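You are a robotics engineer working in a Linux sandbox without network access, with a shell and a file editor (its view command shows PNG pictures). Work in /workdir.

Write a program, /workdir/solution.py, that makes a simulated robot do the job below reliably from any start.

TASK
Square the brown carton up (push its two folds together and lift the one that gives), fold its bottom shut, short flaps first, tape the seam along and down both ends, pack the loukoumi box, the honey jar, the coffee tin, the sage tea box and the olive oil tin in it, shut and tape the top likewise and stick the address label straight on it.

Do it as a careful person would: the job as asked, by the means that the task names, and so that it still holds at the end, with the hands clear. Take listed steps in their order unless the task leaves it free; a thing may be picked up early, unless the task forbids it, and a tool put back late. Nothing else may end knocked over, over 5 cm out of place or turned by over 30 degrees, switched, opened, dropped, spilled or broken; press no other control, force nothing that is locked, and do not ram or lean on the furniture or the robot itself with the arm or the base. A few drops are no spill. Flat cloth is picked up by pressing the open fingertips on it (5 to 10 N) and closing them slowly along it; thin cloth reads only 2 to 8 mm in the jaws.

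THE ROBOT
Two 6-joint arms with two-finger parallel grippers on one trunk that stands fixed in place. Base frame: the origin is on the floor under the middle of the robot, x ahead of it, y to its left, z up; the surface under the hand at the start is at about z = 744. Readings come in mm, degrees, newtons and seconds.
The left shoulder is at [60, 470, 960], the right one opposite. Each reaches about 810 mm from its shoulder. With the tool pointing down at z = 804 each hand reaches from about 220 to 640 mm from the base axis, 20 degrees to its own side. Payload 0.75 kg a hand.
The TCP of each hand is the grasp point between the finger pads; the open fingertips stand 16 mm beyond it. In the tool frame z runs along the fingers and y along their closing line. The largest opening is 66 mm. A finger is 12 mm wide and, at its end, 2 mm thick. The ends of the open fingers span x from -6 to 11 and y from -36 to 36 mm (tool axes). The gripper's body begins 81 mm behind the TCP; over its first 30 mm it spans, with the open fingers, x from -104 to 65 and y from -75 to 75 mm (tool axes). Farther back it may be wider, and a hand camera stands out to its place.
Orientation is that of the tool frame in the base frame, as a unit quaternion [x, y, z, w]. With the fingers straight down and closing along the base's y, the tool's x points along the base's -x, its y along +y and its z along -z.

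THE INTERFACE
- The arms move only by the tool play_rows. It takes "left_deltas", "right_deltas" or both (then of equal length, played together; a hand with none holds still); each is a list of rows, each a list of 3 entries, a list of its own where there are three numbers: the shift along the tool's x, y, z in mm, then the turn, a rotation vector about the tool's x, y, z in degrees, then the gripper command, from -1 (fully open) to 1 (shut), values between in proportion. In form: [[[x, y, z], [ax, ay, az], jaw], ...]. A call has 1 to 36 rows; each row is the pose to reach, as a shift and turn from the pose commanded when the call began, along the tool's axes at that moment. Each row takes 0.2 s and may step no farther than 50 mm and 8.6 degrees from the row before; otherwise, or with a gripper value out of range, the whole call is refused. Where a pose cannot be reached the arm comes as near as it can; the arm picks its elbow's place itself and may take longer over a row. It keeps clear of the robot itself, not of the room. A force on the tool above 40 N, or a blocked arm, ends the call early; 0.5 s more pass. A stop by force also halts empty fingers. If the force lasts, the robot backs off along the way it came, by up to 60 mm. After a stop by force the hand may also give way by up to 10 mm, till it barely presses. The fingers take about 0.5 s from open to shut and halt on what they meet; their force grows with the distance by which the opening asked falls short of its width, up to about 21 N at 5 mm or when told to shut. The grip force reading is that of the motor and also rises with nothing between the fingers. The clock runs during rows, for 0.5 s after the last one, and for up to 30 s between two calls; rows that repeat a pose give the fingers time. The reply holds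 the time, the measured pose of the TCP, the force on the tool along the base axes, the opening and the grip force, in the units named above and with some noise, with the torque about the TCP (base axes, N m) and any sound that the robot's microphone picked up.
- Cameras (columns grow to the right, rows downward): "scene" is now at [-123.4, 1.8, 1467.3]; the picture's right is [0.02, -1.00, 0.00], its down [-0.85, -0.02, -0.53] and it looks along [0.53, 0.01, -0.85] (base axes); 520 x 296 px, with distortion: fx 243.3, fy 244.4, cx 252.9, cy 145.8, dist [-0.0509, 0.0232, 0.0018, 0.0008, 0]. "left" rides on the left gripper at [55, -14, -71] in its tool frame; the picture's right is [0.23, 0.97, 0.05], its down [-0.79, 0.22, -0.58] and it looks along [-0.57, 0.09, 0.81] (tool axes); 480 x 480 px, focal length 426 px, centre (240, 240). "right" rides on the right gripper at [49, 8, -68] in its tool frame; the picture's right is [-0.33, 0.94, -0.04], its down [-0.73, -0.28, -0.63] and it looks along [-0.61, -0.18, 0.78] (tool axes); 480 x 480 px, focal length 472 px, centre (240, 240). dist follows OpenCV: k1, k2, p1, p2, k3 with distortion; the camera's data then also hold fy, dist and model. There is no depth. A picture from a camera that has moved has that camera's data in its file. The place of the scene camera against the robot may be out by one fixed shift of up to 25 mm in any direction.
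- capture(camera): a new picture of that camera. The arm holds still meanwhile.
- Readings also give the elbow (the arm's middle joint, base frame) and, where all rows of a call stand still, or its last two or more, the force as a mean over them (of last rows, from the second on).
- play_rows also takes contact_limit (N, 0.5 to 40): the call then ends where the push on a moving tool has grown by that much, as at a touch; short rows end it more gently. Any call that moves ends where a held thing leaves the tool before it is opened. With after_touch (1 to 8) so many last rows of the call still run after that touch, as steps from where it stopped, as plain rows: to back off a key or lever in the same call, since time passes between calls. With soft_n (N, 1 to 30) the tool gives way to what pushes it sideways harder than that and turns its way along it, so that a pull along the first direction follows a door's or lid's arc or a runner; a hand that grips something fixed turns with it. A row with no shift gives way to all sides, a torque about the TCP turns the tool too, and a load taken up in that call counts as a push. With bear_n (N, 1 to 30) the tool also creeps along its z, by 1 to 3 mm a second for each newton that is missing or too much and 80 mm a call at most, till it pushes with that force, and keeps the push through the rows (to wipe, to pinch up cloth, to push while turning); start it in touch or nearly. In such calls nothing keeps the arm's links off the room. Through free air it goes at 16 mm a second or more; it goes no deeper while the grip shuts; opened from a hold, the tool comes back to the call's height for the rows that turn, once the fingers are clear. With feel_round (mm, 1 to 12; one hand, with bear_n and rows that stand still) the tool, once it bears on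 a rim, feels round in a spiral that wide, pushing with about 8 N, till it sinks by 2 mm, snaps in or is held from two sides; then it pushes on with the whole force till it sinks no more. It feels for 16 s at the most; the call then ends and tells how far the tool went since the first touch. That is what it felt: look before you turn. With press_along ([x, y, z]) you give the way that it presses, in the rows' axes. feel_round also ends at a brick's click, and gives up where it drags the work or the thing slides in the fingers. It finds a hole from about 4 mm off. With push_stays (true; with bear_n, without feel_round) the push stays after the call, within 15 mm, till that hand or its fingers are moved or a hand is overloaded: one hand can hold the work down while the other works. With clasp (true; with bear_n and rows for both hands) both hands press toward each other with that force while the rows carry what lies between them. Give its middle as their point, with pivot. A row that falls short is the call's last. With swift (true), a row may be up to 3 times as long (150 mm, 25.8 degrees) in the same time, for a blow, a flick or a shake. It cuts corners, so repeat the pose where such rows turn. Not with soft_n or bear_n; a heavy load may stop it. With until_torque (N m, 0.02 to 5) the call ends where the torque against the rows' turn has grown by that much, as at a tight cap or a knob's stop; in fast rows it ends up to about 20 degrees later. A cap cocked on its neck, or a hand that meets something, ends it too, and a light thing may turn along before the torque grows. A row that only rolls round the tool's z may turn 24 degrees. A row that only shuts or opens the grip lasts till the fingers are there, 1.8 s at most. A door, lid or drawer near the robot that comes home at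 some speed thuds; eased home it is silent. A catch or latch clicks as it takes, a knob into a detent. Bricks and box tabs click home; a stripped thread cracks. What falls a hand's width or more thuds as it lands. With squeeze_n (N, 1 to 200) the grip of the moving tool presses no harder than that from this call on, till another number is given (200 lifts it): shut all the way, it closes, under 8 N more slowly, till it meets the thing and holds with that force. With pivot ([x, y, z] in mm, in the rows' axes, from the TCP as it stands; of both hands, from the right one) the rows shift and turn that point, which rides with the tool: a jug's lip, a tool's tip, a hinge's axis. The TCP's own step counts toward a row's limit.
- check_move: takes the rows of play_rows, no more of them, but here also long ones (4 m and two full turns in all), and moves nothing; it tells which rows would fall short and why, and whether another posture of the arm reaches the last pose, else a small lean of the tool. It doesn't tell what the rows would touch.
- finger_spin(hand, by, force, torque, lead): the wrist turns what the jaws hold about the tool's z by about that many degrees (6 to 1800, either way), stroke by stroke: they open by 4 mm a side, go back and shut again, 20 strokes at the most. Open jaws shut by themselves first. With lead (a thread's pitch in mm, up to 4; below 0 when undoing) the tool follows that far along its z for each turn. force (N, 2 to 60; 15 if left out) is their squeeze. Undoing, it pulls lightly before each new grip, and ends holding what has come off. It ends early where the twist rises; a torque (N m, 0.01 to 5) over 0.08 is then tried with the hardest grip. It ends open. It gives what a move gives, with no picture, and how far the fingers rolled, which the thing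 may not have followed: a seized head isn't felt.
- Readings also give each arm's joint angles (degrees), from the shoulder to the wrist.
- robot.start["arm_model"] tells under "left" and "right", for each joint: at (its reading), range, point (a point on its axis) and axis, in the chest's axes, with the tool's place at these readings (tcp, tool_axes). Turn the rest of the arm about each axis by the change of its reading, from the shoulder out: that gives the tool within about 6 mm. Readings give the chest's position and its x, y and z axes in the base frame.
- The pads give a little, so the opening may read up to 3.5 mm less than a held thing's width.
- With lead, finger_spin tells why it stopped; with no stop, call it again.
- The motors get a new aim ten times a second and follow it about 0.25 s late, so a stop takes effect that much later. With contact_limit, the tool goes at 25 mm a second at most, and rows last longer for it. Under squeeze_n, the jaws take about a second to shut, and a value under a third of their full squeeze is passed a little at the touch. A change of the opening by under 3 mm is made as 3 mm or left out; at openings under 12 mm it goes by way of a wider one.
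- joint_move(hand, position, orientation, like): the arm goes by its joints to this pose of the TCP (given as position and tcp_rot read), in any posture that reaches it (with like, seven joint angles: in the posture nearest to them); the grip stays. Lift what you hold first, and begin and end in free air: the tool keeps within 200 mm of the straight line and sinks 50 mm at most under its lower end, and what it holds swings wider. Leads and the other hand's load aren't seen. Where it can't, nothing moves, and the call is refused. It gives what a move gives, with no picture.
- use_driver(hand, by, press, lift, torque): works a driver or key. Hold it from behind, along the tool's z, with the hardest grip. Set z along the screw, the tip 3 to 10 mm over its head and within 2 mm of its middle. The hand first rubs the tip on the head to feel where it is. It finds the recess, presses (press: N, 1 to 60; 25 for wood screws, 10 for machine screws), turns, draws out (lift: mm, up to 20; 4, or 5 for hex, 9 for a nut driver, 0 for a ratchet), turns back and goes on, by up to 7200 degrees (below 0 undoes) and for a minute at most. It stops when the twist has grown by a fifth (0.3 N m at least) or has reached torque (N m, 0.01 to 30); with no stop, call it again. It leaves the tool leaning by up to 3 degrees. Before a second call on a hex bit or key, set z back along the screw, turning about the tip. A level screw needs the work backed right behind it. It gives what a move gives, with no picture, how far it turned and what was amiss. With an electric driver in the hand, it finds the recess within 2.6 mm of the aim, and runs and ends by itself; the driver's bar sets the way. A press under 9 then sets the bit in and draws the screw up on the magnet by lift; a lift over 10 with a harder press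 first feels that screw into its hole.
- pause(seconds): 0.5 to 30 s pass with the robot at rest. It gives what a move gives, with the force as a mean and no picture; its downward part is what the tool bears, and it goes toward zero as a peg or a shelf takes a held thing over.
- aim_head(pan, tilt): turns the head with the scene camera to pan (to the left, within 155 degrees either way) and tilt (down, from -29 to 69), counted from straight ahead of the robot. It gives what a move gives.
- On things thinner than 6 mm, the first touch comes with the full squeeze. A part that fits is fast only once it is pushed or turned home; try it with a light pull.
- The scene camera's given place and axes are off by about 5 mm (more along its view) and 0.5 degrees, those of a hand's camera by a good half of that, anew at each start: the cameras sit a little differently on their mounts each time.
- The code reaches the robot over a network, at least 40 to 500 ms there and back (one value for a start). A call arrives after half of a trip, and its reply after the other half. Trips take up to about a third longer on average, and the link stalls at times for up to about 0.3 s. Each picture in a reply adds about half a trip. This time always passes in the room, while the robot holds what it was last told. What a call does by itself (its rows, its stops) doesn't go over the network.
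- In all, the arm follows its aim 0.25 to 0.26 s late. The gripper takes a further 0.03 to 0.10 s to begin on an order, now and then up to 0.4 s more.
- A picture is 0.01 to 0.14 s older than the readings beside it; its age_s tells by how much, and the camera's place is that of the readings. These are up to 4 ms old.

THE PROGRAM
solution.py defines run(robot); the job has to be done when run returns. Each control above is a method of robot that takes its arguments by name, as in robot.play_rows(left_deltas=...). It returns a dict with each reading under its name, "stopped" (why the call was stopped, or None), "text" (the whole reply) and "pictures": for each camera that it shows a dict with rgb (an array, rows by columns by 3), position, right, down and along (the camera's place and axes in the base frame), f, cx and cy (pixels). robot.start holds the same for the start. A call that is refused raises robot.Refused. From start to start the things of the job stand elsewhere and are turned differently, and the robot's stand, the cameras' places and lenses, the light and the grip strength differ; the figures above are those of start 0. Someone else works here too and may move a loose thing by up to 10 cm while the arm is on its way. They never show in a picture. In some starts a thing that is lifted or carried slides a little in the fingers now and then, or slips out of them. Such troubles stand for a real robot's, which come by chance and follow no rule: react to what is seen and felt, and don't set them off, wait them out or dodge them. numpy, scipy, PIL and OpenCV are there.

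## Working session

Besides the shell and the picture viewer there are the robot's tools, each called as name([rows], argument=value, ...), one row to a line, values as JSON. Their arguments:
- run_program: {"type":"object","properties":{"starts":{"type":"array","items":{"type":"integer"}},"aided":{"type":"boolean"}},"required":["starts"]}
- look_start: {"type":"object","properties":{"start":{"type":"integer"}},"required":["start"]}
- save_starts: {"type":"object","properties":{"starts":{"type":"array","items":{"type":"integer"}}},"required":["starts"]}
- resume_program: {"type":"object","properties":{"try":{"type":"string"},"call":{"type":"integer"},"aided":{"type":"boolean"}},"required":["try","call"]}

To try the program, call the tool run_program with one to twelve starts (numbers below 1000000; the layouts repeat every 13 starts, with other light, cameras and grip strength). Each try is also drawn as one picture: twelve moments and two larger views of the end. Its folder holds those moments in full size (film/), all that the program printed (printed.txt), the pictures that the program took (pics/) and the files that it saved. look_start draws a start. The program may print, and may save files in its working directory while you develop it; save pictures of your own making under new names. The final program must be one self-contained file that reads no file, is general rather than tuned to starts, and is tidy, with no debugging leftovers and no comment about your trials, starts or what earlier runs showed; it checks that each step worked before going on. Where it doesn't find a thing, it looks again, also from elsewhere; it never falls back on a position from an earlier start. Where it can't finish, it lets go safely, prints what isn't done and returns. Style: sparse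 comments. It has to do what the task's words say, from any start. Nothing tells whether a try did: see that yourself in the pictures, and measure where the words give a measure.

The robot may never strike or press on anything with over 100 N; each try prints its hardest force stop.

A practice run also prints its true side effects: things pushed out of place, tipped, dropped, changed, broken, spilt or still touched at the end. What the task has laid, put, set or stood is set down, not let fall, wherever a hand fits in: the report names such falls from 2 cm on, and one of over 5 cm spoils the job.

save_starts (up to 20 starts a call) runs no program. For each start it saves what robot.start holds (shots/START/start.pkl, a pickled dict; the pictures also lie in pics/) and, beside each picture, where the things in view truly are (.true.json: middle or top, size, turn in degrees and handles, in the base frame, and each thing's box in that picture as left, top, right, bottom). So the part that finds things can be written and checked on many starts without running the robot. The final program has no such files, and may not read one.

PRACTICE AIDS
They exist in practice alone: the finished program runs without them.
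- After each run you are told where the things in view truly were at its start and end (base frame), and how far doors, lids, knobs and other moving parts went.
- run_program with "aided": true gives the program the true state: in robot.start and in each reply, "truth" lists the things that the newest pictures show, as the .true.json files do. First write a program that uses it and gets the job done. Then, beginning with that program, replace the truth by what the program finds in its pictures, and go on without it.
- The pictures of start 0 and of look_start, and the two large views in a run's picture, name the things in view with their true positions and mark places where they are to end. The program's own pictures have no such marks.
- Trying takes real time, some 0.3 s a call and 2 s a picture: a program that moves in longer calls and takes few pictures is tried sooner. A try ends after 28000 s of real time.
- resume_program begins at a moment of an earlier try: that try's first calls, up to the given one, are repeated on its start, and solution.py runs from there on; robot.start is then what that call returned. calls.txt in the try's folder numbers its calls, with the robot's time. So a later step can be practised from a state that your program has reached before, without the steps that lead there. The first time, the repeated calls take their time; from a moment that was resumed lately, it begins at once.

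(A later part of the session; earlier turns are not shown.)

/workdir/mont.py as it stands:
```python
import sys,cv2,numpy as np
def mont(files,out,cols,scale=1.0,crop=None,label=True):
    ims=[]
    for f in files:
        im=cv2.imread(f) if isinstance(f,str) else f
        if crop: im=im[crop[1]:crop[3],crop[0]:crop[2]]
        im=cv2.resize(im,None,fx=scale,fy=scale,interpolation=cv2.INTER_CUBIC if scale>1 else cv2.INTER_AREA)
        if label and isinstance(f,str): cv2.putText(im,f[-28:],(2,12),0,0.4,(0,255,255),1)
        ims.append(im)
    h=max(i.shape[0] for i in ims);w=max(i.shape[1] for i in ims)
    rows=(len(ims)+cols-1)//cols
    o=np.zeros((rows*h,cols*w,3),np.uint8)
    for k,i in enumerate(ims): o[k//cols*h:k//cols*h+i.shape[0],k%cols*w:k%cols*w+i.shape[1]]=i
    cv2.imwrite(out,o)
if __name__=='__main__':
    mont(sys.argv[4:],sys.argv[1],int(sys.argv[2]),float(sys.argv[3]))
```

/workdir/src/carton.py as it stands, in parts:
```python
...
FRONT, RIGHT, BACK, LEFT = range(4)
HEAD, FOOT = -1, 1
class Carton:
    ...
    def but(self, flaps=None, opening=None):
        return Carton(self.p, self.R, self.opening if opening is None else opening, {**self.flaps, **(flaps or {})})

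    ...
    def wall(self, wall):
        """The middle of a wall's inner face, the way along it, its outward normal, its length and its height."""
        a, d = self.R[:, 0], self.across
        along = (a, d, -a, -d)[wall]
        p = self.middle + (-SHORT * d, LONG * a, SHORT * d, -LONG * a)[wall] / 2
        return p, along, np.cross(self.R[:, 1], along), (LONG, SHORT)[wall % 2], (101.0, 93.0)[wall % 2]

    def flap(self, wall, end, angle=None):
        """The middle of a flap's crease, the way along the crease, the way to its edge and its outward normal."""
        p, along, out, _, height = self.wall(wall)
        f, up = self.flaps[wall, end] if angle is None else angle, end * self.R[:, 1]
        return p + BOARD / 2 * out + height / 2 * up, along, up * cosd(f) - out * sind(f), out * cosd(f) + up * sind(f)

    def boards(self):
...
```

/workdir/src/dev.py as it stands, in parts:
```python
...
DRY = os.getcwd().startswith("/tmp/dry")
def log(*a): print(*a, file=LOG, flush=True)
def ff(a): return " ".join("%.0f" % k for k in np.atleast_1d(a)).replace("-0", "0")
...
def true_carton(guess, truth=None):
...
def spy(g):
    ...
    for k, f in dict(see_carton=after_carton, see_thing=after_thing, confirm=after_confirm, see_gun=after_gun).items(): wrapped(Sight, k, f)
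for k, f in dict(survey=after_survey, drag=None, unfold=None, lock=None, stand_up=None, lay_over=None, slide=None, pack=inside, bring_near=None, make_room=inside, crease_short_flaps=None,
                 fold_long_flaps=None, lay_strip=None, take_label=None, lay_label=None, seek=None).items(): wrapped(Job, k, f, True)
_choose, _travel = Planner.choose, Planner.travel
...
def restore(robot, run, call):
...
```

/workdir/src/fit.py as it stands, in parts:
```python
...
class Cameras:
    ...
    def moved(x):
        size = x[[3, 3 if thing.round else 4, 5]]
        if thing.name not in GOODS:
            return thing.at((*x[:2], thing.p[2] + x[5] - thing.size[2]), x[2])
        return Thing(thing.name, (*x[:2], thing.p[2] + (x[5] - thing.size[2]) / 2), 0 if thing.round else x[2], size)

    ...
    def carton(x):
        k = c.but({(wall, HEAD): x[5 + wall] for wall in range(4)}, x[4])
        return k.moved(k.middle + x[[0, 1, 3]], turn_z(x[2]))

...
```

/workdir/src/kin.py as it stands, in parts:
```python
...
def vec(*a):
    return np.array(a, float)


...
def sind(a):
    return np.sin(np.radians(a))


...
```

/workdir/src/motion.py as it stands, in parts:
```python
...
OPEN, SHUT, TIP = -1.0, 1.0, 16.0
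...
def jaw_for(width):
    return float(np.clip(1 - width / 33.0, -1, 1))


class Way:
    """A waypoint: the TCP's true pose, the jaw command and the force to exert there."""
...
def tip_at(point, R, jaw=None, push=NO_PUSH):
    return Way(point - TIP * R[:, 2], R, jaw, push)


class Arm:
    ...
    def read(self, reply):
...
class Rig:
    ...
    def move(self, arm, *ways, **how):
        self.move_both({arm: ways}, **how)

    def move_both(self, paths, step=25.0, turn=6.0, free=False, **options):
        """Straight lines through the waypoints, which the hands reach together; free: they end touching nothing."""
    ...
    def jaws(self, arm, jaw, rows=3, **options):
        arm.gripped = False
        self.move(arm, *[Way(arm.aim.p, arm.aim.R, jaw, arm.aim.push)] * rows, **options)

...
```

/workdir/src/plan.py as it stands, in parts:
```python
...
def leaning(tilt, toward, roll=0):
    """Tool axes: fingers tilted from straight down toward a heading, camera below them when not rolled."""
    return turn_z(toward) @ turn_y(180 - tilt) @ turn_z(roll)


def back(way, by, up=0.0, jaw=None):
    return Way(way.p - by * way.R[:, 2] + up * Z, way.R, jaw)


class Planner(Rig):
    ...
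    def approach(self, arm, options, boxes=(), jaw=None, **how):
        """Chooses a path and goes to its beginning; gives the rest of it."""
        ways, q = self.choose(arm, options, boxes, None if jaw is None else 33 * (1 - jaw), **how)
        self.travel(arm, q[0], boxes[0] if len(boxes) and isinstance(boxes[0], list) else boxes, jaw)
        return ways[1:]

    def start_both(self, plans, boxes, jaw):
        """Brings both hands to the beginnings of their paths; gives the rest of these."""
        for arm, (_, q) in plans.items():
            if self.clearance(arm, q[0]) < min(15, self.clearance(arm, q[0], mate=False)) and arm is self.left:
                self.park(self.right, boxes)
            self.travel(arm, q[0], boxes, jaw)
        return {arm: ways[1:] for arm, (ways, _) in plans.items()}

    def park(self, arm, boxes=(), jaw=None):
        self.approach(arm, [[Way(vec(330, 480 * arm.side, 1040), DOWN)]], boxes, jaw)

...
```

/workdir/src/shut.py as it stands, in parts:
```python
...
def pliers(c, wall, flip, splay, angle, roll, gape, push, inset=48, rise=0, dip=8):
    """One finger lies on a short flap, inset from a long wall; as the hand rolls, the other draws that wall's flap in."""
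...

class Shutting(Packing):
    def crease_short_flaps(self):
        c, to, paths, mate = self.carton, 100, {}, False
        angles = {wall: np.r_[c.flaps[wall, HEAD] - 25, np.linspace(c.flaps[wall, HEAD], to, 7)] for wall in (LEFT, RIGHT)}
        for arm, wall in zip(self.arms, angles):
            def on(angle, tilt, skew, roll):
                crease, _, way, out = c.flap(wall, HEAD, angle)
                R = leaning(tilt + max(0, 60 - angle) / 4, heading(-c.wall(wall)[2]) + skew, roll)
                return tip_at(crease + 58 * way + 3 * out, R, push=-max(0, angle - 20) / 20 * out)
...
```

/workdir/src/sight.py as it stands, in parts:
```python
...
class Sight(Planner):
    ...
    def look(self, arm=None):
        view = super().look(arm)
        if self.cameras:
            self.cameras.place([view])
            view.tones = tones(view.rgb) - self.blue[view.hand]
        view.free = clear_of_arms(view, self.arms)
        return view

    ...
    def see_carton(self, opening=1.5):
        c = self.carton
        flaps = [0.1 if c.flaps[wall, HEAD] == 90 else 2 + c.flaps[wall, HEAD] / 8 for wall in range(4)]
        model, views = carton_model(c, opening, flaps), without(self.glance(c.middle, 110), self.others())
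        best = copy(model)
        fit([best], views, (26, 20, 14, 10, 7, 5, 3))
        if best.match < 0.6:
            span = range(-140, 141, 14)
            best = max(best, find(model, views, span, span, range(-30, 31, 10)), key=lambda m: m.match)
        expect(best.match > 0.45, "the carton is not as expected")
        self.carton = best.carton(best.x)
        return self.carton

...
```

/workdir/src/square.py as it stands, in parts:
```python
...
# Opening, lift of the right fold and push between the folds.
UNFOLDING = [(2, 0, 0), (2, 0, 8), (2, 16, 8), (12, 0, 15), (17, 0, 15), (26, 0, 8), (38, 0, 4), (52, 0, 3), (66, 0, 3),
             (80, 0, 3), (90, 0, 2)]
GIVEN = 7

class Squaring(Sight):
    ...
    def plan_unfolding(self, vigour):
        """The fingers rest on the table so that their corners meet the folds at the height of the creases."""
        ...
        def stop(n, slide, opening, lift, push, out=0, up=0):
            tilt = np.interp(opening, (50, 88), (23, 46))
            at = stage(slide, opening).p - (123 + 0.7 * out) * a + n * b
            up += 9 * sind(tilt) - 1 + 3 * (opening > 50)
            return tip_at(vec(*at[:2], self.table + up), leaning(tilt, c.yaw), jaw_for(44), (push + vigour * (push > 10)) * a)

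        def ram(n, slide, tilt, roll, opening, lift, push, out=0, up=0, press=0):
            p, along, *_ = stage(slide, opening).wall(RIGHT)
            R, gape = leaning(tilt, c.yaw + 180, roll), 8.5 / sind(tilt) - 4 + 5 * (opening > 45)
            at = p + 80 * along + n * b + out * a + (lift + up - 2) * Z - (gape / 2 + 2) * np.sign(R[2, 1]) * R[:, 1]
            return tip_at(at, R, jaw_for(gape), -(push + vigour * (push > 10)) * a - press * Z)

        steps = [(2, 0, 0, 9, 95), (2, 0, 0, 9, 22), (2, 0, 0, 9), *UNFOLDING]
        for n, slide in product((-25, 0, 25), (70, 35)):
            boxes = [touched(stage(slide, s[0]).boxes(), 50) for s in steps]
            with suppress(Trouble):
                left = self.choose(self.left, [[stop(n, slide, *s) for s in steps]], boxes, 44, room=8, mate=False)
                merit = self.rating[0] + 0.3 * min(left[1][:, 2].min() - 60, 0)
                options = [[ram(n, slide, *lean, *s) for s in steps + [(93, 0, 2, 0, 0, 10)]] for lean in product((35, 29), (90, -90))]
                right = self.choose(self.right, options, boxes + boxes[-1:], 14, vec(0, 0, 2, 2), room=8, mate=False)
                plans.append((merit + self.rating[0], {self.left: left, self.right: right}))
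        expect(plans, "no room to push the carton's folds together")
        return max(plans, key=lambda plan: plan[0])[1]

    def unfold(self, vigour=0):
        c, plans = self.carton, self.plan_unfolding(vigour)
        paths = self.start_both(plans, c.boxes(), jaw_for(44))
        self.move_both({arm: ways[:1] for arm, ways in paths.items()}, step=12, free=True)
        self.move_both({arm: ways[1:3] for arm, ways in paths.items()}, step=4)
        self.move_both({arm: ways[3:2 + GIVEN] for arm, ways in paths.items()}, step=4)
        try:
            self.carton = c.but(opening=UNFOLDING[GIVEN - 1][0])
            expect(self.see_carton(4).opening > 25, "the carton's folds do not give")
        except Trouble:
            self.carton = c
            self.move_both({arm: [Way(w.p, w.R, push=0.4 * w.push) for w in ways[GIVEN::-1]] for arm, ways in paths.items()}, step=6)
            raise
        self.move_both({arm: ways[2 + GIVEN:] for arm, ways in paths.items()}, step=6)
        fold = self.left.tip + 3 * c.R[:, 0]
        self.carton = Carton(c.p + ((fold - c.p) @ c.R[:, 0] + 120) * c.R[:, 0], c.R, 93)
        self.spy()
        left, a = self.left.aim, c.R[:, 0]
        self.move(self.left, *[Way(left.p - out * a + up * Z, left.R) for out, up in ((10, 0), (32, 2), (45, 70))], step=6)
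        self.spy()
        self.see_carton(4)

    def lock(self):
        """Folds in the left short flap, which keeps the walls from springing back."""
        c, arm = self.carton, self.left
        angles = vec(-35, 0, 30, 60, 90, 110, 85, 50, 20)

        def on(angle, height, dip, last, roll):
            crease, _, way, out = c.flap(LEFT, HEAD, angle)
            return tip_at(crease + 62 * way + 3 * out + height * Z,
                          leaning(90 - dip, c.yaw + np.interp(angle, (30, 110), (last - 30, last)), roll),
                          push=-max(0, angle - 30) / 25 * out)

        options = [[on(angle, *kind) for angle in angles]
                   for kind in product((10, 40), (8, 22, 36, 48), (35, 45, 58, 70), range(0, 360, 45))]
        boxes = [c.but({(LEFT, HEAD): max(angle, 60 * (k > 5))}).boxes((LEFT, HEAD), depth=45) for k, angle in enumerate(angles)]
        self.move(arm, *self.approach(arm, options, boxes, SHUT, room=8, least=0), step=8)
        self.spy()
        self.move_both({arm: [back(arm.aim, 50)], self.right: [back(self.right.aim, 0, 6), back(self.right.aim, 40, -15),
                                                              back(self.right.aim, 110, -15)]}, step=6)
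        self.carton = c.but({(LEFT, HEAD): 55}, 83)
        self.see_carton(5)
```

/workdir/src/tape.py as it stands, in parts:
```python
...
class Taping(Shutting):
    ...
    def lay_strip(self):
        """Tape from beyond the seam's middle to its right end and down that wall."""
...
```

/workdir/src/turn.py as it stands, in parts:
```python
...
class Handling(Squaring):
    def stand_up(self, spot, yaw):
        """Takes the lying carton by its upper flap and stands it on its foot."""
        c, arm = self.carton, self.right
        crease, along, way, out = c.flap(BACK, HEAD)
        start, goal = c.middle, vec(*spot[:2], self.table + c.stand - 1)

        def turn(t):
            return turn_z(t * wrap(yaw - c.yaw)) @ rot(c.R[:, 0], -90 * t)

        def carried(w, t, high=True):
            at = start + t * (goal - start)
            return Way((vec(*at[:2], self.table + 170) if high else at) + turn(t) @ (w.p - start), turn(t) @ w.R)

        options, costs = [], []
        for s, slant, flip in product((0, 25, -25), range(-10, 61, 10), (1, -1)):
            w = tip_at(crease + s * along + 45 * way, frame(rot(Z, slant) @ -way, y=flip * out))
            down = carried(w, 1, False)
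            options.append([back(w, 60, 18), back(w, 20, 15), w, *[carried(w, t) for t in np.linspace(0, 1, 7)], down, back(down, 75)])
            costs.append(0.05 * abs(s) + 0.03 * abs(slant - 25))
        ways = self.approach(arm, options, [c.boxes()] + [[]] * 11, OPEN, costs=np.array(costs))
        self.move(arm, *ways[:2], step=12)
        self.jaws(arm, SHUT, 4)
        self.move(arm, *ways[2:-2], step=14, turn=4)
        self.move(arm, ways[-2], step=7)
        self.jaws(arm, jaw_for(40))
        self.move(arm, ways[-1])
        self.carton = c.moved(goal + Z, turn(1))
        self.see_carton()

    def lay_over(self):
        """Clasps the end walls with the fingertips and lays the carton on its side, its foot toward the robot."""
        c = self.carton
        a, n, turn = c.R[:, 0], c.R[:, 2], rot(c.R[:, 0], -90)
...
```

View /workdir/v/a.png

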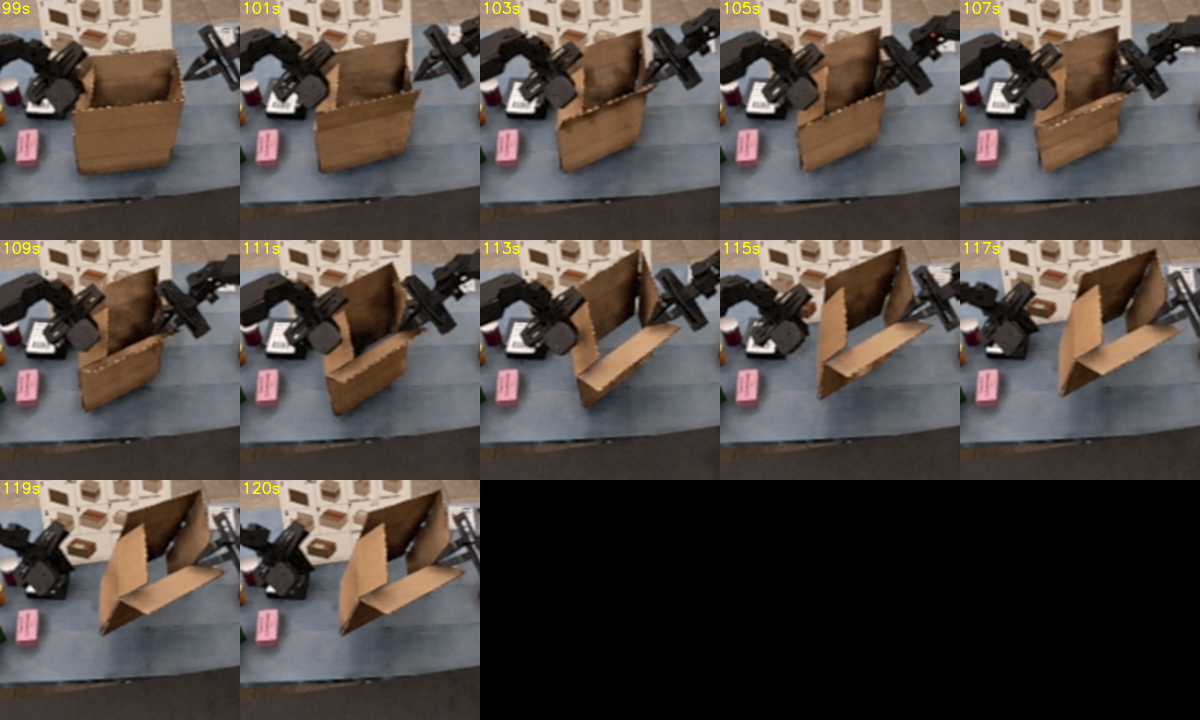

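```bash
cd /workdir && python3 - <<'E'
s=open('src/square.py').read()
a=s.index("    def lock(self):")
s=s[:a]+'''    def lock(self):
        """Bends in the left short flap, which keeps the walls from springing back."""
        c, arm = self.carton, self.left
        steps = [(-35, 62), (0, 58), (35, 62), (55, 68), (70, 72), (45, 62), (10, 62)]

        def on(angle, radius, height, tilt, skew, roll):
            crease, _, way, out = c.flap(LEFT, HEAD, angle)
            return tip_at(crease + radius * way + 3 * out + height * Z, leaning(tilt, c.yaw + skew, roll),
                          push=-max(0, angle - 30) / 25 * out)

        options = [[on(*step, *kind) for step in steps]
                   for kind in product((10, 40), (82, 68, 54, 42), (0, 15, 30, 45), range(0, 360, 45))]
        boxes = [c.but({(LEFT, HEAD): max(angle, 38 * (k > 4))}).boxes((LEFT, HEAD), depth=45) for k, (angle, _) in enumerate(steps)]
        self.move(arm, *self.approach(arm, options, boxes, SHUT, room=8, least=0), step=8)
        self.spy()
        self.move_both({arm: [back(arm.aim, 50)], self.right: [back(self.right.aim, 0, 6), back(self.right.aim, 40, -15),
                                                              back(self.right.aim, 110, -15)]}, step=6)
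        self.carton = c.but({(LEFT, HEAD): 36}, 81)
        self.see_carton(5)
'''
s=s.replace("[(93, 0, 2, 0, 0, 10)]","[(93, 0, 2, 0, 0, 15)]")
open('src/square.py','w').write(s)

s=open('src/turn.py').read()
s=s.replace('''        self.move(arm, ways[-2], step=7)
        self.jaws(arm, jaw_for(40))
        self.move(arm, ways[-1])
        self.carton = c.moved(goal + Z, turn(1))
        self.see_carton()
''','''        self.move(arm, ways[-2], step=7)
        self.carton = c.moved(goal + Z, turn(1))
        self.see_carton(4)

    def let_go_of_flap(self):
        self.jaws(self.right, jaw_for(40))
        self.move(self.right, back(self.right.aim, 75))
        self.see_carton()
''')
open('src/turn.py','w').write(s)

s=open('src/shut.py').read()
a=s.index("class Shutting")
s=s[:a]+'''FOLDING = (-40, 0, 30, 64, 80, 98)


class Shutting(Packing):
    def reach_left_flap(self):
        """Gives the path on which one open finger folds the left flap down while the other sets its wall square."""
        c = self.carton
        square = c.but(opening=90)
        square = square.moved(square.middle + c.wall(BACK)[0] - square.wall(BACK)[0])

        def on(angle, tilt, skew, roll):
            crease, along, way, out = square.flap(LEFT, HEAD, angle)
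            R = leaning(tilt, c.yaw + skew, roll)
            upper = np.sign(R[2, 1]) * R[:, 1]
            radius = np.interp(angle, FOLDING[:3], (65, 50, 38)) if angle < 45 else (68 * upper @ c.R[:, 0] - 2) / sind(angle)
            return tip_at(crease + 38 * along + radius * way + 2 * out - 35 * upper, R, OPEN,
                          2 * (angle > 0) * c.R[:, 0] - max(angle - 54, 0) / 4 * Z)

        options = [[on(angle, *lean) for angle in FOLDING] for lean in product((38, 45, 52), (-20, -10, 0, 10, 20), (90, -90))]
        boxes = [c.boxes()] + [square.but({(LEFT, HEAD): angle}).boxes(LEFT, (LEFT, HEAD), depth=45) for angle in FOLDING[1:]]
        boxes[-1] += [square.but({(BACK, HEAD): angle}).boards()[BACK, HEAD] for angle in (30, 60, 85)]
        ways = self.approach(self.left, options, boxes, OPEN, room=8, least=-3)
        self.carton = square.but({(LEFT, HEAD): 90})
        return ways

    def hold_square(self):
        self.move(self.left, *self.reach_left_flap(), step=8)
        self.spy()

    def hold_back_flap(self):
        c, arm, angles = self.carton, self.left, (55, 80, 90)

        def on(angle, R):
            crease, along, way, out = c.flap(BACK, HEAD, angle)
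            return tip_at(crease + 80 * along + 48 * way + 2 * out, R, SHUT, -12 * (angle == 90) * Z)

        options = [[on(angle, leaning(tilt, c.yaw + skew, roll)) for angle in angles]
                   for tilt, skew, roll in product((35, 45, 55, 64), range(-45, 61, 15), range(0, 360, 45))]
        boxes = [c.boxes((BACK, HEAD), depth=45) for _ in angles]
        boxes[-1] += [c.but({(FRONT, HEAD): angle}).boards()[FRONT, HEAD] for angle in (30, 60, 85)]
        self.move(arm, back(arm.aim, 10, 5), back(arm.aim, 25, 55), step=10)
        self.move(arm, *self.approach(arm, options, boxes, SHUT, room=8, least=-3), step=8)

    def fold_long_flap(self, wall):
        """The left hand keeps down what is folded, the right one draws the flap in."""
        c, arm = self.carton, self.right
        angles = FOLDING if wall == BACK else np.linspace(65, 98, 6)
        press = [(f, 10, 66, 12 * max(0, k - 2) / 3, 48, 0, min(8 + 0.3 * (98 - f), 29)) for k, f in enumerate(angles)]
        fold = [(98, *s) for s in ((50, 66, 14), (85, 66, 14), (88, 48, 14), (88, 32, 14), (88, 32, 14), (70, 32, 7, 58, 4),
                                   (45, 42, 5, 84, 10, 15), (20, 62, 5, 112, 13, 25), (0, 66, 10, 118, 8, 33))]
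        kinds = list(product((1, -1), (0.4, 0.25, 0.1)))
        options = [[pliers(c, wall, *kind, *s) for s in press + fold] for kind in kinds]
        ways = self.approach(arm, [[back(ways[0], 45)] + ways for ways in options], [c.boxes()] + [[]] * 15, OPEN,
                             costs=np.array([10 * (0.4 - splay) for _, splay in kinds]))
        self.move(arm, ways[0], step=9, free=True)
        paths = {arm: ways[1:6]}
        if c.flaps[LEFT, HEAD] < 85:
            paths[self.left] = self.reach_left_flap()
        self.move_both(paths, step=8)
        self.spy()
        self.move(arm, *ways[6:], step=6, turn=5)
        self.spy()
        self.carton = c.but({(w, HEAD): 90 for w in (LEFT, RIGHT, wall)})

    def fold_flaps(self):
        self.fold_long_flap(BACK)
        self.hold_back_flap()
        self.move(self.right, back(self.right.aim, 0, 20), back(self.right.aim, 70, 20), step=14)
        self.fold_long_flap(FRONT)
        self.move_both({arm: [back(arm.aim, 0, 20), back(arm.aim, 20, 85)] for arm in self.arms}, step=12)
        self.carton = self.carton.but({(wall, HEAD): 86 if wall % 2 else 52 for wall in range(4)})
        self.see_carton()
'''
s=s.replace("\n\n\nFOLDING","\n\n\nFOLDING")
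open('src/shut.py','w').write(s)
s=open('src/dev.py').read()
s=s.replace("crease_short_flaps=None","hold_square=None").replace("fold_long_flaps=None","fold_flaps=None")
open('src/dev.py','w').write(s)
s=open('src/sight.py').read()
s=s.replace("0.1 if c.flaps[wall, HEAD] == 90 else","0.1 if c.flaps[wall, HEAD] > 89.5 else")
open('src/sight.py','w').write(s)
E
cat > e2.py <<'E'
def main(robot):
    g=restore(robot,'069_start4',61)
    g.unfold();g.lock();g.park(g.left,g.carton.boxes());g.stand_up(vec(400,-170,0),-92)
    g.hold_square();g.let_go_of_flap();g.fold_flaps();g.lay_strip()
    return g
E
./mk e2.py && python3 dry.py 4; grep -e chose -e == /tmp/dry*/log.txt | tail -22 | cut -c1-130
```

```text
4 == 120 end 2s
/tmp/dry4/log.txt:== 80 hold_square  1s
/tmp/dry4/log.txt:   chose l 7 of 30 score -1.1 gap 8.4 tilt 38 toward -82 [56. 37. 75. 27. 36. 47.]
/tmp/dry4/log.txt:== 84 fold_flaps  1s
/tmp/dry4/log.txt:   chose r 0 of 6 score -4.7 gap 37.6 tilt 42 toward 120 [ 13.  20. 102.  42.  77.  78.]
/tmp/dry4/log.txt:   chose l 166 of 256 score -6.4 gap 2.4 tilt 55 toward -77 [50. 41. 69. 53. 28. 24.]
/tmp/dry4/log.txt:   chose r 0 of 6 score -3.7 gap 22.3 tilt 42 toward 56 [ 21.  -1. 132.  62.  26.  72.]
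/tmp/dry4/log.txt:== 100 lay_strip  2s
/tmp/dry4/log.txt:   chose r 3 of 75 score -5.2 gap 30.8 tilt 0 toward 11 [-32.  -9. 111.   0.  78. -42.]
/tmp/dry4/log.txt:   chose l 4 of 18 score -0.9 gap 23.4 tilt 45 toward -67 [ 56.  35.  75.  17.  27. -23.]
/tmp/dry4/log.txt:== 120 end 2s
/tmp/dry5/log.txt:== 0 survey  0s
/tmp/dry5/log.txt:   chose l 0 of 1 score -0.5 gap 201.9 tilt 0 toward -180 [ -2. -17. 112.   0.  85.  -2.]
/tmp/dry5/log.txt:   chose r 0 of 1 score -0.5 gap 198.5 tilt 0 toward -180 [ -2. -17. 111.   0.  86.  -2.]
/tmp/dry5/log.txt:== 4 drag  1s
/tmp/dry5/log.txt:   chose r 0 of 12 score -0.8 gap 24.8 tilt 0 toward 4 [37. 29. 94.  0. 57. 34.]
/tmp/dry5/log.txt:   chose r 0 of 1 score -0.5 gap 198.5 tilt 0 toward -180 [ -2. -17. 111.   0.  86.  -2.]
/tmp/dry5/log.txt:== 9 unfold  1s
/tmp/dry5/log.txt:   chose l 0 of 3 score -4.8 gap 5.1 tilt 46 toward -92 [ 47.  59.  65.  61.  36. -90.]
/tmp/dry5/log.txt:   chose r 0 of 6 score -1.6 gap 14.4 tilt 42 toward 88 [  3.  11. 118.  51.  59. -25.]
/tmp/dry5/log.txt:== 18 lock  2s
/tmp/dry5/log.txt:   chose l 16 of 256 score -8.0 gap 2.7 tilt 82 toward -64 [ 67.  47. 103.   4. -52.  -2.]
/tmp/dry5/log.txt:== 21 end 2s
```

resume_program(try="069_start4", call=61, aided=true)

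```text
start 4: the program ran to its end; ended at 174 s after 9 calls; force stops 0; side effects: none; picture: runs/076_start4/film.png
truly, at the start (base frame, mm): brown carton middle [390.0, -136.0, 732.0], turned -97.0 degrees; loukoumi box middle [420.0, 97.0, 747.0], turned -3.0 degrees; brown carton inside top [346.0, -131.0, 814.0], turned -97.0 degrees; honey jar middle [545.0, 193.0, 764.0], turned -148.0 degrees; coffee tin middle [626.0, 147.0, 769.0], turned 13.0 degrees; sage tea box middle [335.0, 221.0, 766.0], turned -85.0 degrees; olive oil tin middle [404.0, 190.0, 769.0], turned 115.0 degrees; address label middle [553.0, 41.0, 806.0], turned -103.0 degrees; brown carton left bottom flap middle [308.0, -86.0, 739.0], turned to 0.0 degrees (shut 90.0, open 0.0); brown carton front bottom flap middle [299.0, -126.0, 732.0], turned to 0.0 degrees (shut 90.0, open 0.0); brown carton left wall middle [395.0, -96.0, 739.0], turned to 2.0 degrees (shut 90.0, open 0.0); label feeder middle [578.0, 36.0, 768.0], turned -103.0 degrees; brown carton back bottom flap middle [281.0, -284.0, 742.0], turned to 0.0 degrees (shut 90.0, open 0.0); brown carton left top flap middle [482.0, -107.0, 739.0], turned to 0.0 degrees (shut 90.0, open 0.0); brown carton back wall middle [372.0, -295.0, 742.0], turned to 178.0 degrees (shut 90.0, open 0.0); brown carton front top flap middle [481.0, -147.0, 732.0], turned to 0.0 degrees (shut 90.0, open 0.0)
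truly, at the end (base frame, mm): brown carton middle [397.0, -136.0, 732.0], turned -98.0 degrees; loukoumi box middle [420.0, 97.0, 747.0], turned -3.0 degrees; brown carton inside top [353.0, -130.0, 814.0], turned -98.0 degrees; honey jar middle [545.0, 193.0, 764.0], turned -148.0 degrees; coffee tin middle [626.0, 147.0, 769.0], turned 13.0 degrees; sage tea box middle [335.0, 221.0, 766.0], turned -85.0 degrees; olive oil tin middle [404.0, 190.0, 769.0], turned 115.0 degrees; address label middle [553.0, 41.0, 806.0], turned -103.0 degrees; brown carton left wall middle [403.0, -96.0, 739.0], turned to 2.0 degrees (shut 90.0, open 0.0); brown carton left bottom flap middle [316.0, -84.0, 739.0], turned to 0.0 degrees (shut 90.0, open 0.0); brown carton right wall middle [371.0, -334.0, 735.0], turned to 2.0 degrees (shut 90.0, open 0.0); brown carton right bottom flap middle [284.0, -322.0, 735.0], turned to -0.0 degrees (shut 90.0, open 0.0); brown carton front bottom flap middle [307.0, -124.0, 732.0], turned to 0.0 degrees (shut 90.0, open 0.0); brown carton back wall middle [376.0, -294.0, 742.0], turned to 178.0 degrees (shut 90.0, open 0.0); brown carton left top flap middle [490.0, -108.0, 739.0], turned to 0.0 degrees (shut 90.0, open 0.0); brown carton right top flap middle [457.0, -346.0, 735.0], turned to -0.0 degrees (shut 90.0, open 0.0)
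truly, parts that move: brown carton left bottom flap turns from 90 (shut) to 0 (open) degrees: 0 at the start, 0 to 0 on the way, 0 at the end; brown carton front bottom flap turns from 90 (shut) to 0 (open) degrees: 0 at the start, 0 to 0 on the way, 0 at the end; brown carton left wall turns from 90 (shut) to 0 (open) degrees: 2 at the start, 2 to 2.2 on the way, 2 at the end; brown carton back bottom flap turns from 90 (shut) to 0 (open) degrees: 0 at the start, 0 to 0 on the way, 0 at the end; brown carton left top flap turns from 90 (shut) to 0 (open) degrees: 0 at the start, 0 to 0 on the way, 0 at the end; brown carton back wall turns from 90 (shut) to 0 (open) degrees: 178 at the start, 177.9 to 178 on the way, 178 at the end; brown carton front top flap turns from 90 (shut) to 0 (open) degrees: 0 at the start, 0 to 0 on the way, 0 at the end; brown carton right top flap turns from 90 (shut) to 0 (open) degrees: -0 at the start, -0 to -0 on the way, -0 at the end
```

```bash
cd /workdir && ./lc
```

```text
== 61 unfold 0s
69 TROUBLE see_carton the carton is not as expected
 C 69 (387 -195 786) y-96 t0 o38 H[0 0 0 0] 0.29/240 0.42/317 err (-12 4 0) y1.3 o36 H[0 0 0 0]
70 TROUBLE unfold the carton is not as expected
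FAIL run > main > new > unfold > new > see_carton > expect <run_path>.Trouble: the carton is not as expected
```

```bash
cd /workdir && ./lg | grep -v pic | cut -c1-150; for r in 070 071 072 074; do ./lg $r | grep -e '^6[56] ' -e chose | head -6| cut -c1-150; done; python3 sheet.py last lrs 60 70 3 0.8
```

```text
== 61 unfold 0s
 chose l 0 of 1 score -1.8 gap 10.9 tilt 46 toward -96 [50 56 73 66 35 -98]
62 l p [381 4 846] e [-2.8 -1 1.6] [-0.4 -0.1 -0.2] q [49 39 76 24 51 -63] F [-8 9 2] w 43.9
 chose r 0 of 4 score -1.8 gap 16.7 tilt 35 toward 84 [6 -2 133 46 51 -19]
63 r p [335 -432 843] e [-0.2 0.6 -0.9] [-0.1 0.2 0 ] q [-16 7 137 44 54 -47] F [2 -1 4] w 43.9
64 l p [382 5 770] e [-1.9 0.1 -1.8] [-0 0.2 -0.1] q [49 47 77 27 43 -67] F [0 -2 3] w 43.9
64 r p [336 -433 771] e [0.9 -0.5 -0.1] [-0.2 -0.1 0.2] q [-16 22 138 54 44 -63] F [-4 1 5] w 10.9
65 l p [387 -1 751] e [3.8 0.3 0.8] [-0.3 -0.3 0.1] q [49 50 75 27 41 -68] F [-9 10 4] w 43.9
65 r p [338 -433 750] e [1.9 -9.5 0.8] [0.2 -0.2 -2 ] q [-16 27 137 61 41 -69] F [2 -8 4] w 11.2
66 l p [396 2 752] e [12.5 4 2.4] [-0.2 -1.2 -0.3] q [49 50 74 27 41 -69] F [1 8 6] w 43.6
66 r p [344 -404 842] e [4.8 -14.4 0.1] [-0.5 -0.9 -1.7] q [-10 7 138 48 49 -44] F [-2 -14 -4] w 9.2
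69 TROUBLE see_carton the carton is not as expected
 C 69 (387 -195 786) y-96 t0 o38 H[0 0 0 0] 0.29/240 0.42/317 err (-12 4 0) y1.3 o36 H[0 0 0 0]
70 l p [385 5 774] e [0.6 -0.1 1.7] [-0.3 -0.4 0.3] q [49 47 77 27 42 -67] F [10 -11 -7] w 43.9
70 r p [335 -432 771] e [-0.3 0.1 0.3] [0.1 -0.2 -0.1] q [-16 22 138 55 44 -64] F [6 -1 -8] w 10.9
70 TROUBLE unfold the carton is not as expected
FAIL run > main > new > unfold > new > see_carton > expect <run_path>.Trouble: the carton is not as expected
 chose l 0 of 3 score -4.9 gap 5.0 tilt 46 toward -96 [51 58 69 64 35 -94]
 chose r 0 of 2 score -1.5 gap 27.4 tilt 18 toward 84 [20 -1 126 21 49 14]
65 l p [387 -1 752] e [3.7 -0 1.2] [-0.1 -0.2 0.4] q [52 53 67 14 51 -55] F [-9 12 3] w 43.9
65 r p [343 -381 761] e [2 -1.3 0.5] [-0 -0.1 -0.5] q [6 19 137 41 27 -30] F [-5 -2 4] w 66.0
66 pic scene
 chose l 0 of 1 score -6.1 gap 3.7 tilt 46 toward -96 [50 55 74 67 35 -99]
 chose r 0 of 4 score -1.8 gap 16.7 tilt 35 toward 84 [8 -2 132 46 50 -16]
65 l p [389 0 750] e [5.3 1.8 0.4] [0.1 -0.1 0.5] q [49 50 74 27 42 -67] F [-9 11 4] w 43.9
65 r p [337 -427 750] e [1.4 -3.8 0.6] [-0.2 -0.2 -0.7] q [-15 27 137 60 41 -68] F [3 -6 2] w 10.9
66 l p [385 -4 750] e [1.3 -2.3 0.6] [-0.2 -0.3 -0.2] q [50 50 74 27 41 -67] F [-2 10 3] w 43.9
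66 r p [337 -424 750] e [0.8 -1.1 0.9] [-0.1 -0.4 -0.2] q [-14 27 137 61 41 -69] F [1 -8 2] w 9.9
 chose l 0 of 1 score -4.9 gap 5.0 tilt 46 toward -96 [47 49 83 70 36 -105]
 chose r 0 of 4 score -1.8 gap 16.7 tilt 35 toward 84 [13 -1 131 47 48 -12]
65 l p [388 0 750] e [4.9 1.7 0.4] [-0.1 -0.1 0.4] q [49 50 75 27 41 -67] F [-9 12 6] w 43.9
65 r p [337 -432 750] e [1.2 -8.4 0.6] [0 -0.2 -1.2] q [-16 27 137 60 41 -68] F [2 -11 2] w 11.2
66 l p [384 -0 750] e [0.4 -1 0.4] [-0.4 -0.2 0 ] q [49 50 76 28 41 -68] F [11 -9 -8] w 44.2
66 r p [339 -390 842] e [-0.3 0 0.3] [0.2 -0 0.1] q [-7 7 138 49 50 -43] F [0 -3 -7] w 10.6
 chose l 0 of 1 score -1.8 gap 10.9 tilt 46 toward -96 [50 56 73 66 35 -98]
 chose r 0 of 4 score -1.8 gap 16.7 tilt 35 toward 84 [6 -2 133 46 51 -19]
65 l p [389 -0 750] e [5.3 1.3 0.4] [0 -0.2 0.5] q [49 50 74 27 42 -67] F [-9 11 4] w 43.9
65 r p [337 -432 750] e [1.2 -8.8 0.6] [-0.1 0.2 -1.8] q [-16 27 137 60 41 -68] F [-2 -10 5] w 11.2
66 l p [387 -3 750] e [3.6 -1.8 0.3] [-0.3 -0.4 -0.1] q [49 51 74 27 41 -68] F [-0 5 3] w 44.2
66 r p [341 -392 843] e [1.1 -1.9 0.7] [-0 -0.4 -0.2] q [-7 7 138 49 49 -43] F [-0 -5 -5] w 10.6
3
```

View /workdir/v/a.png

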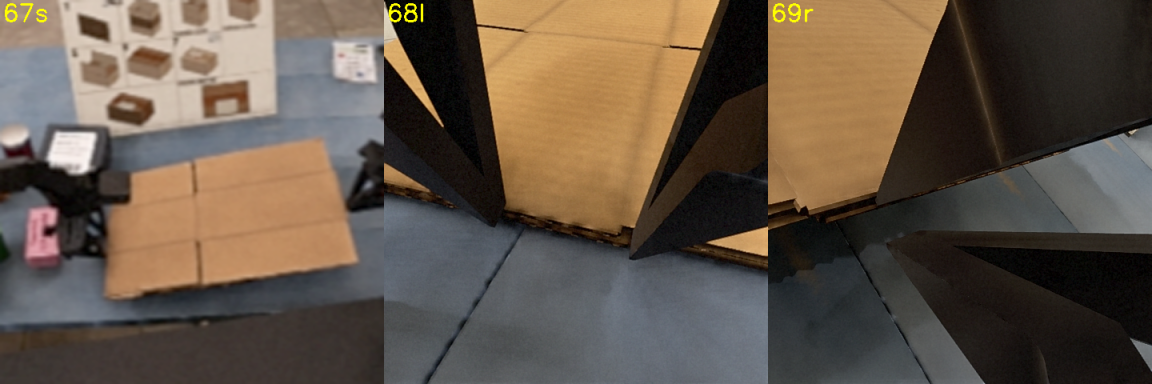

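```bash
cd /workdir && cat > e3.py <<'E'
def main(robot):
    st=4 if abs(robot.start['chest position'][2])>0 and ST==4 else 5
    g=restore(robot,'069_start%d'%ST,61 if ST==4 else 66);L,R=g.arms
    first=True
    for lt,lp,h in [(23,0,8.5),(23,4,8.5),(17,4,8.5),(17,4,9.8),(23,4,9.8),(13,4,9.8),(17,4,11),(17,4,7),(17,4,9.8),(20,4,9.8)]:
        c=g.carton;a,b,_=c.R.T
        plans=g.plan_unfolding(0)
        n=round((plans[L][0][2].p-c.p)@b);RR=plans[R][0][2].R;tilt=np.degrees(np.arccos(-RR[2,2]))
        def stop(o,lift,push,out=0,up=0):
            at=c.p-(123+.7*out)*a+n*b
            return tip_at(vec(*at[:2],g.table+up+9*sind(lt)-1),leaning(lt,c.yaw),jaw_for(44),push*a-lp*(push>0)*Z)
        def ram(o,lift,push,out=0,up=0):
            k=c.but(opening=o);p,along,*_=k.wall(RIGHT);gape=h/sind(tilt)-4
            at=p+80*along+n*b+out*a+(lift+up-2+h-8.5)*Z-(gape/2+2)*np.sign(RR[2,1])*RR[:,1]
            return tip_at(at,RR,jaw_for(gape),-push*a)
        def go(*S,**k): g.move_both({L:[stop(*s) for s in S],R:[ram(*s) for s in S]},**k)
        if first: g.start_both(plans,c.boxes(),jaw_for(44));first=False
        g.jaws(R,jaw_for(30))
        go((2,0,0,9,22),step=12,free=True)
        go((2,0,0,9),(2,0,0),(2,0,8),step=4);z0=L.p[2],R.p[2];w=R.width
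        go((2,3,8),step=.6);s='slid %.1f %.1f '%((R.p-R.aim.p)@a,R.p[2]-z0[1])
        go((2,16,8),step=4)
        for F in (8,11,14,17,20):
            go((10,0,F),step=4);g.look();o=true_carton(c) if not DRY else c
            s+=' %d:%s(%.1f)'%(F,o and round(o.opening),L.p[2]-z0[0])
            if o and o.opening>5: break
        log('X',lt,lp,h,'n',n,'w',w,s,'F',ff(L.force),'|',ff(R.force))
        go((2,6,3),(2,2,0),(2,2,0,9),(2,0,0,9,22),step=4)
        g.carton=c;g.see_carton(.1)
    return g
ST=4
E
./mk e3.py && python3 dry.py 4
```

```text
4 == 224 end 3s
```

resume_program(try="069_start4", call=61, aided=true)

```text
start 4: the program ran to its end; ended at 271 s after 110 calls; force stops 0; side effects: none; picture: runs/077_start4/film.png
truly, at the start (base frame, mm): brown carton middle [390.0, -136.0, 732.0], turned -97.0 degrees; loukoumi box middle [420.0, 97.0, 747.0], turned -3.0 degrees; brown carton inside top [346.0, -131.0, 814.0], turned -97.0 degrees; honey jar middle [545.0, 193.0, 764.0], turned -148.0 degrees; coffee tin middle [626.0, 147.0, 769.0], turned 13.0 degrees; sage tea box middle [335.0, 221.0, 766.0], turned -85.0 degrees; olive oil tin middle [404.0, 190.0, 769.0], turned 115.0 degrees; address label middle [553.0, 41.0, 806.0], turned -103.0 degrees; brown carton left bottom flap middle [308.0, -86.0, 739.0], turned to 0.0 degrees (shut 90.0, open 0.0); brown carton front bottom flap middle [299.0, -126.0, 732.0], turned to 0.0 degrees (shut 90.0, open 0.0); brown carton left wall middle [395.0, -96.0, 739.0], turned to 2.0 degrees (shut 90.0, open 0.0); label feeder middle [578.0, 36.0, 768.0], turned -103.0 degrees; brown carton back bottom flap middle [281.0, -284.0, 742.0], turned to 0.0 degrees (shut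 90.0, open 0.0); brown carton left top flap middle [482.0, -107.0, 739.0], turned to 0.0 degrees (shut 90.0, open 0.0); brown carton back wall middle [372.0, -295.0, 742.0], turned to 178.0 degrees (shut 90.0, open 0.0); brown carton front top flap middle [481.0, -147.0, 732.0], turned to 0.0 degrees (shut 90.0, open 0.0)
truly, at the end (base frame, mm): brown carton middle [364.0, -221.0, 732.0], turned -84.0 degrees; loukoumi box middle [420.0, 97.0, 747.0], turned -3.0 degrees; brown carton inside top [320.0, -226.0, 814.0], turned -84.0 degrees; honey jar middle [545.0, 193.0, 764.0], turned -148.0 degrees; coffee tin middle [626.0, 147.0, 769.0], turned 13.0 degrees; sage tea box middle [335.0, 221.0, 766.0], turned -85.0 degrees; olive oil tin middle [404.0, 190.0, 769.0], turned 115.0 degrees; address label middle [553.0, 41.0, 806.0], turned -103.0 degrees; brown carton right bottom flap middle [299.0, -429.0, 735.0], turned to 0.1 degrees (shut 90.0, open 0.0); brown carton back bottom flap middle [290.0, -390.0, 741.0], turned to 0.3 degrees (shut 90.0, open 0.0); brown carton back wall middle [381.0, -380.0, 742.0], turned to 178.0 degrees (shut 90.0, open 0.0); red tape gun middle [400.0, -601.0, 759.0], turned 10.0 degrees; brown carton left wall middle [360.0, -181.0, 739.0], turned to 2.0 degrees (shut 90.0, open 0.0); brown carton right top flap middle [473.0, -411.0, 735.0], turned to 0.0 degrees (shut 90.0, open 0.0); brown carton left top flap middle [447.0, -172.0, 739.0], turned to 0.0 degrees (shut 90.0, open 0.0); brown carton left bottom flap middle [273.0, -191.0, 739.0], turned to -0.1 degrees (shut 90.0, open 0.0)
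truly, parts that move: brown carton left bottom flap turns from 90 (shut) to 0 (open) degrees: 0 at the start, -0.1 to 0.1 on the way, -0.1 at the end; brown carton front bottom flap turns from 90 (shut) to 0 (open) degrees: 0 at the start, 0 to 0.5 on the way, 0.5 at the end; brown carton left wall turns from 90 (shut) to 0 (open) degrees: 2 at the start, 2 to 10.2 on the way, 2 at the end; brown carton back bottom flap turns from 90 (shut) to 0 (open) degrees: 0 at the start, 0 to 0.3 on the way, 0.3 at the end; brown carton left top flap turns from 90 (shut) to 0 (open) degrees: 0 at the start, 0 to 0 on the way, 0 at the end; brown carton back wall turns from 90 (shut) to 0 (open) degrees: 178 at the start, 169.9 to 178 on the way, 178 at the end; brown carton front top flap turns from 90 (shut) to 0 (open) degrees: 0 at the start, 0 to 0.4 on the way, 0.4 at the end; brown carton right top flap turns from 90 (shut) to 0 (open) degrees: -0 at the start, -0 to 0.3 on the way, 0 at the end
```

```bash
cd /workdir && ./lc | grep -v '^ C'
```

```text
X 23 0 8.5 n -25 w 10.2 slid -0.0 3.1 8:2(-0.1) 11:2(0.0) 14:2(2.1) 17:2(2.2) 20:2(2.2) F 4 15 8 | 4 -22 -6
X 23 4 8.5 n -25 w 9.9 slid 0.5 3.0 8:6(0.0) F 2 6 4 | 4 -11 -8
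X 17 4 8.5 n -25 w 10.2 slid -0.2 3.1 8:3(0.0) 11:10(0.0) F -5 16 8 | 4 -12 -7
X 17 4 9.8 n -25 w 11.9 slid 0.2 2.4 8:2(0.0) 11:4(0.0) 14:10(0.0) F 0 14 5 | 4 -16 -6
X 23 4 9.8 n -25 w 12.2 slid -1.6 0.4 8:2(-0.0) 11:2(-0.1) 14:2(1.5) 17:2(1.8) 20:2(2.2) F -4 7 1 | 4 -1 -4
X 13 4 9.8 n -25 w 11.9 slid -0.0 2.6 8:3(0.0) 11:10(-0.2) F 5 4 9 | 5 -13 -6
X 17 4 11 n -25 w 17.8 slid -1.1 2.3 8:2(-0.0) 11:2(1.5) 14:2(2.1) 17:2(5.0) 20:2(5.8) F -5 11 3 | 5 -1 -5
FAIL run > main > plan_unfolding > expect <run_path>.Trouble: no room to push the carton's folds together
```

```bash
cd /workdir && sed -i 's/for lt,lp,h in .*/for lt,lp,h in [(23,6,8.5),(23,6,7.5),(23,6,6.5),(20,6,7.5),(27,6,7.5),(17,6,7.5),(23,6,5.5),(32,6,7.5)]:/; s/^ST=4/ST=5/' e3.py && ./mk e3.py && python3 dry.py 5
```

```text
5 == 197 end 2s
```

resume_program(try="069_start5", call=66, aided=true)

```text
start 5: the program ran to its end; ended at 315 s after 124 calls; force stops 0; side effects: none; picture: runs/078_start5/film.png
truly, at the start (base frame, mm): brown carton middle [494.0, -184.0, 741.0], turned -95.0 degrees; loukoumi box middle [431.0, 92.0, 755.0], turned 173.0 degrees; brown carton inside top [450.0, -179.0, 823.0], turned -95.0 degrees; honey jar middle [307.0, 100.0, 772.0], turned -133.0 degrees; coffee tin middle [357.0, 285.0, 777.0], turned 4.0 degrees; sage tea box middle [567.0, 227.0, 773.0], turned -168.0 degrees; olive oil tin middle [439.0, 173.0, 777.0], turned -158.0 degrees; address label middle [575.0, 116.0, 815.0], turned -103.0 degrees; brown carton left bottom flap middle [411.0, -135.0, 748.0], turned to 0.0 degrees (shut 90.0, open 0.0); brown carton front bottom flap middle [403.0, -175.0, 741.0], turned to 0.0 degrees (shut 90.0, open 0.0); brown carton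 left wall middle [498.0, -144.0, 748.0], turned to 2.0 degrees (shut 90.0, open 0.0); brown carton back bottom flap middle [388.0, -334.0, 751.0], turned to 0.0 degrees (shut 90.0, open 0.0); brown carton back wall middle [479.0, -343.0, 751.0], turned to 178.0 degrees (shut 90.0, open 0.0); brown carton left top flap middle [585.0, -152.0, 748.0], turned to 0.0 degrees (shut 90.0, open 0.0); brown carton front top flap middle [585.0, -192.0, 741.0], turned to 0.0 degrees (shut 90.0, open 0.0); brown carton back top flap middle [570.0, -351.0, 751.0], turned to 0.0 degrees (shut 90.0, open 0.0)
truly, at the end (base frame, mm): brown carton middle [428.0, -112.0, 741.0], turned -90.0 degrees; loukoumi box middle [431.0, 92.0, 755.0], turned 173.0 degrees; brown carton inside top [384.0, -112.0, 823.0], turned -90.0 degrees; honey jar middle [307.0, 100.0, 772.0], turned -133.0 degrees; coffee tin middle [357.0, 285.0, 777.0], turned 4.0 degrees; sage tea box middle [567.0, 227.0, 773.0], turned -168.0 degrees; olive oil tin middle [439.0, 173.0, 777.0], turned -158.0 degrees; address label middle [575.0, 116.0, 815.0], turned -103.0 degrees; brown carton left wall middle [428.0, -72.0, 748.0], turned to 2.0 degrees (shut 90.0, open 0.0); brown carton right wall middle [429.0, -312.0, 744.0], turned to 2.0 degrees (shut 90.0, open 0.0); brown carton left bottom flap middle [341.0, -72.0, 748.0], turned to 0.0 degrees (shut 90.0, open 0.0); brown carton right bottom flap middle [341.0, -312.0, 744.0], turned to -0.0 degrees (shut 90.0, open 0.0); brown carton back wall middle [429.0, -272.0, 751.0], turned to 178.0 degrees (shut 90.0, open 0.0); brown carton left top flap middle [516.0, -72.0, 748.0], turned to 0.0 degrees (shut 90.0, open 0.0); brown carton front bottom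 flap middle [337.0, -112.0, 741.0], turned to 0.0 degrees (shut 90.0, open 0.0); brown carton back bottom flap middle [337.0, -272.0, 751.0], turned to 0.0 degrees (shut 90.0, open 0.0)
truly, parts that move: brown carton left bottom flap turns from 90 (shut) to 0 (open) degrees: 0 at the start, 0 to 0 on the way, 0 at the end; brown carton front bottom flap turns from 90 (shut) to 0 (open) degrees: 0 at the start, 0 to 0 on the way, 0 at the end; brown carton left wall turns from 90 (shut) to 0 (open) degrees: 2 at the start, 2 to 10.1 on the way, 2 at the end; brown carton back bottom flap turns from 90 (shut) to 0 (open) degrees: 0 at the start, 0 to 0 on the way, 0 at the end; brown carton back wall turns from 90 (shut) to 0 (open) degrees: 178 at the start, 169.9 to 178 on the way, 178 at the end; brown carton left top flap turns from 90 (shut) to 0 (open) degrees: 0 at the start, 0 to 0 on the way, 0 at the end; brown carton front top flap turns from 90 (shut) to 0 (open) degrees: 0 at the start, 0 to 0 on the way, 0 at the end; brown carton back top flap turns from 90 (shut) to 0 (open) degrees: 0 at the start, 0 to 0 on the way, 0 at the end
```

```bash
cd /workdir && ./lc | grep -v '^ C'
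```

```text
X 23 6 8.5 n -25 w 10.5 slid -2.5 4.6 8:2(-0.0) 11:6(-0.1) F 3 10 16 | 7 -11 -6
X 23 6 7.5 n -25 w 9.4 slid -1.6 4.2 8:2(-0.0) 11:6(-0.1) F -6 17 10 | 4 -10 -6
X 23 6 6.5 n -25 w 7.4 slid -2.6 3.1 8:2(-0.1) 11:4(-0.1) 14:10(-0.0) F -4 20 12 | 7 -14 -6
X 20 6 7.5 n -25 w 9.4 slid -3.1 3.6 8:2(0.0) 11:2(0.0) 14:10(0.0) F -3 19 13 | 4 -13 -7
X 27 6 7.5 n -25 w 9.4 slid -2.5 2.5 8:3(-0.0) 11:7(-0.0) F -6 18 12 | 5 -10 -6
X 17 6 7.5 n -25 w 9.4 slid -2.6 2.7 8:2(0.0) 11:4(0.0) 14:10(0.0) F -7 22 12 | 3 -12 -6
X 23 6 5.5 n -25 w 5.5 slid -3.6 3.7 8:2(-0.0) 11:2(-0.0) 14:2(-0.1) 17:2(-0.1) 20:2(-0.1) F -6 26 14 | 2 -17 -4
X 32 6 7.5 n -25 w 9.0 slid -3.1 2.8 8:2(0.4) 11:2(0.4) 14:2(0.4) 17:2(0.3) 20:10(0.7) F -1 19 12 | 3 -18 -2
== 190 end 239s
```

```bash
cd /workdir && python3 - <<'E'
s=open('src/square.py').read()
s=s.replace('''UNFOLDING = [(2, 0, 0), (2, 0, 8), (2, 16, 8), (12, 0, 15), (17, 0, 15), (26, 0, 8), (38, 0, 4), (52, 0, 3), (66, 0, 3),
             (80, 0, 3), (90, 0, 2)]
GIVEN = 7''','''UNFOLDING = [(2, 0, 0), *[(2, lift, 8) for lift in (0, 0.7, 1.4, 2.1, 2.8, 16)], (12, 0, 15), (17, 0, 15), (26, 0, 8),
             (38, 0, 4), (52, 0, 3), (66, 0, 3), (80, 0, 3), (90, 0, 2)]
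GIVEN = 11''')
s=s.replace("(50, 88), (23, 46))","(50, 88), (25, 46))")
s=s.replace("jaw_for(44), (push + vigour * (push > 10)) * a)","jaw_for(44),\n                          (push + vigour * (push > 10)) * a - 5 * (push > 5) * Z)")
s=s.replace("8.5 / sind(tilt)","8.1 / sind(tilt)")
s=s.replace('''for arm, ways in paths.items()}, step=6)
            raise''','''for arm, ways in paths.items()}, step=6)
            raise''')
s=s.replace('''            self.move_both({arm: [Way(w.p, w.R, push=0.4 * w.push) for w in ways[GIVEN::-1]] for arm, ways in paths.items()}, step=6)
''','''            self.move_both({arm: [Way(w.p, w.R, push=0.4 * w.push) for w in ways[GIVEN:6:-1]] +
                            [back(ways[7], 0, 8, jaw_for(40)), ways[0], plans[arm][0][0]] for arm, ways in paths.items()}, step=6)
''')
s=s.replace("[back(ways[7], 0, 8, jaw_for(40)), ways[0], plans[arm][0][0]]","[back(ways[7], by, up, jaw_for(40)) for by, up in ((0, 8), (25, 8), (30, 70))]")
open('src/square.py','w').write(s)
E
./mk e2.py && python3 dry.py 4
```

```text
4 == 120 end 3s
```

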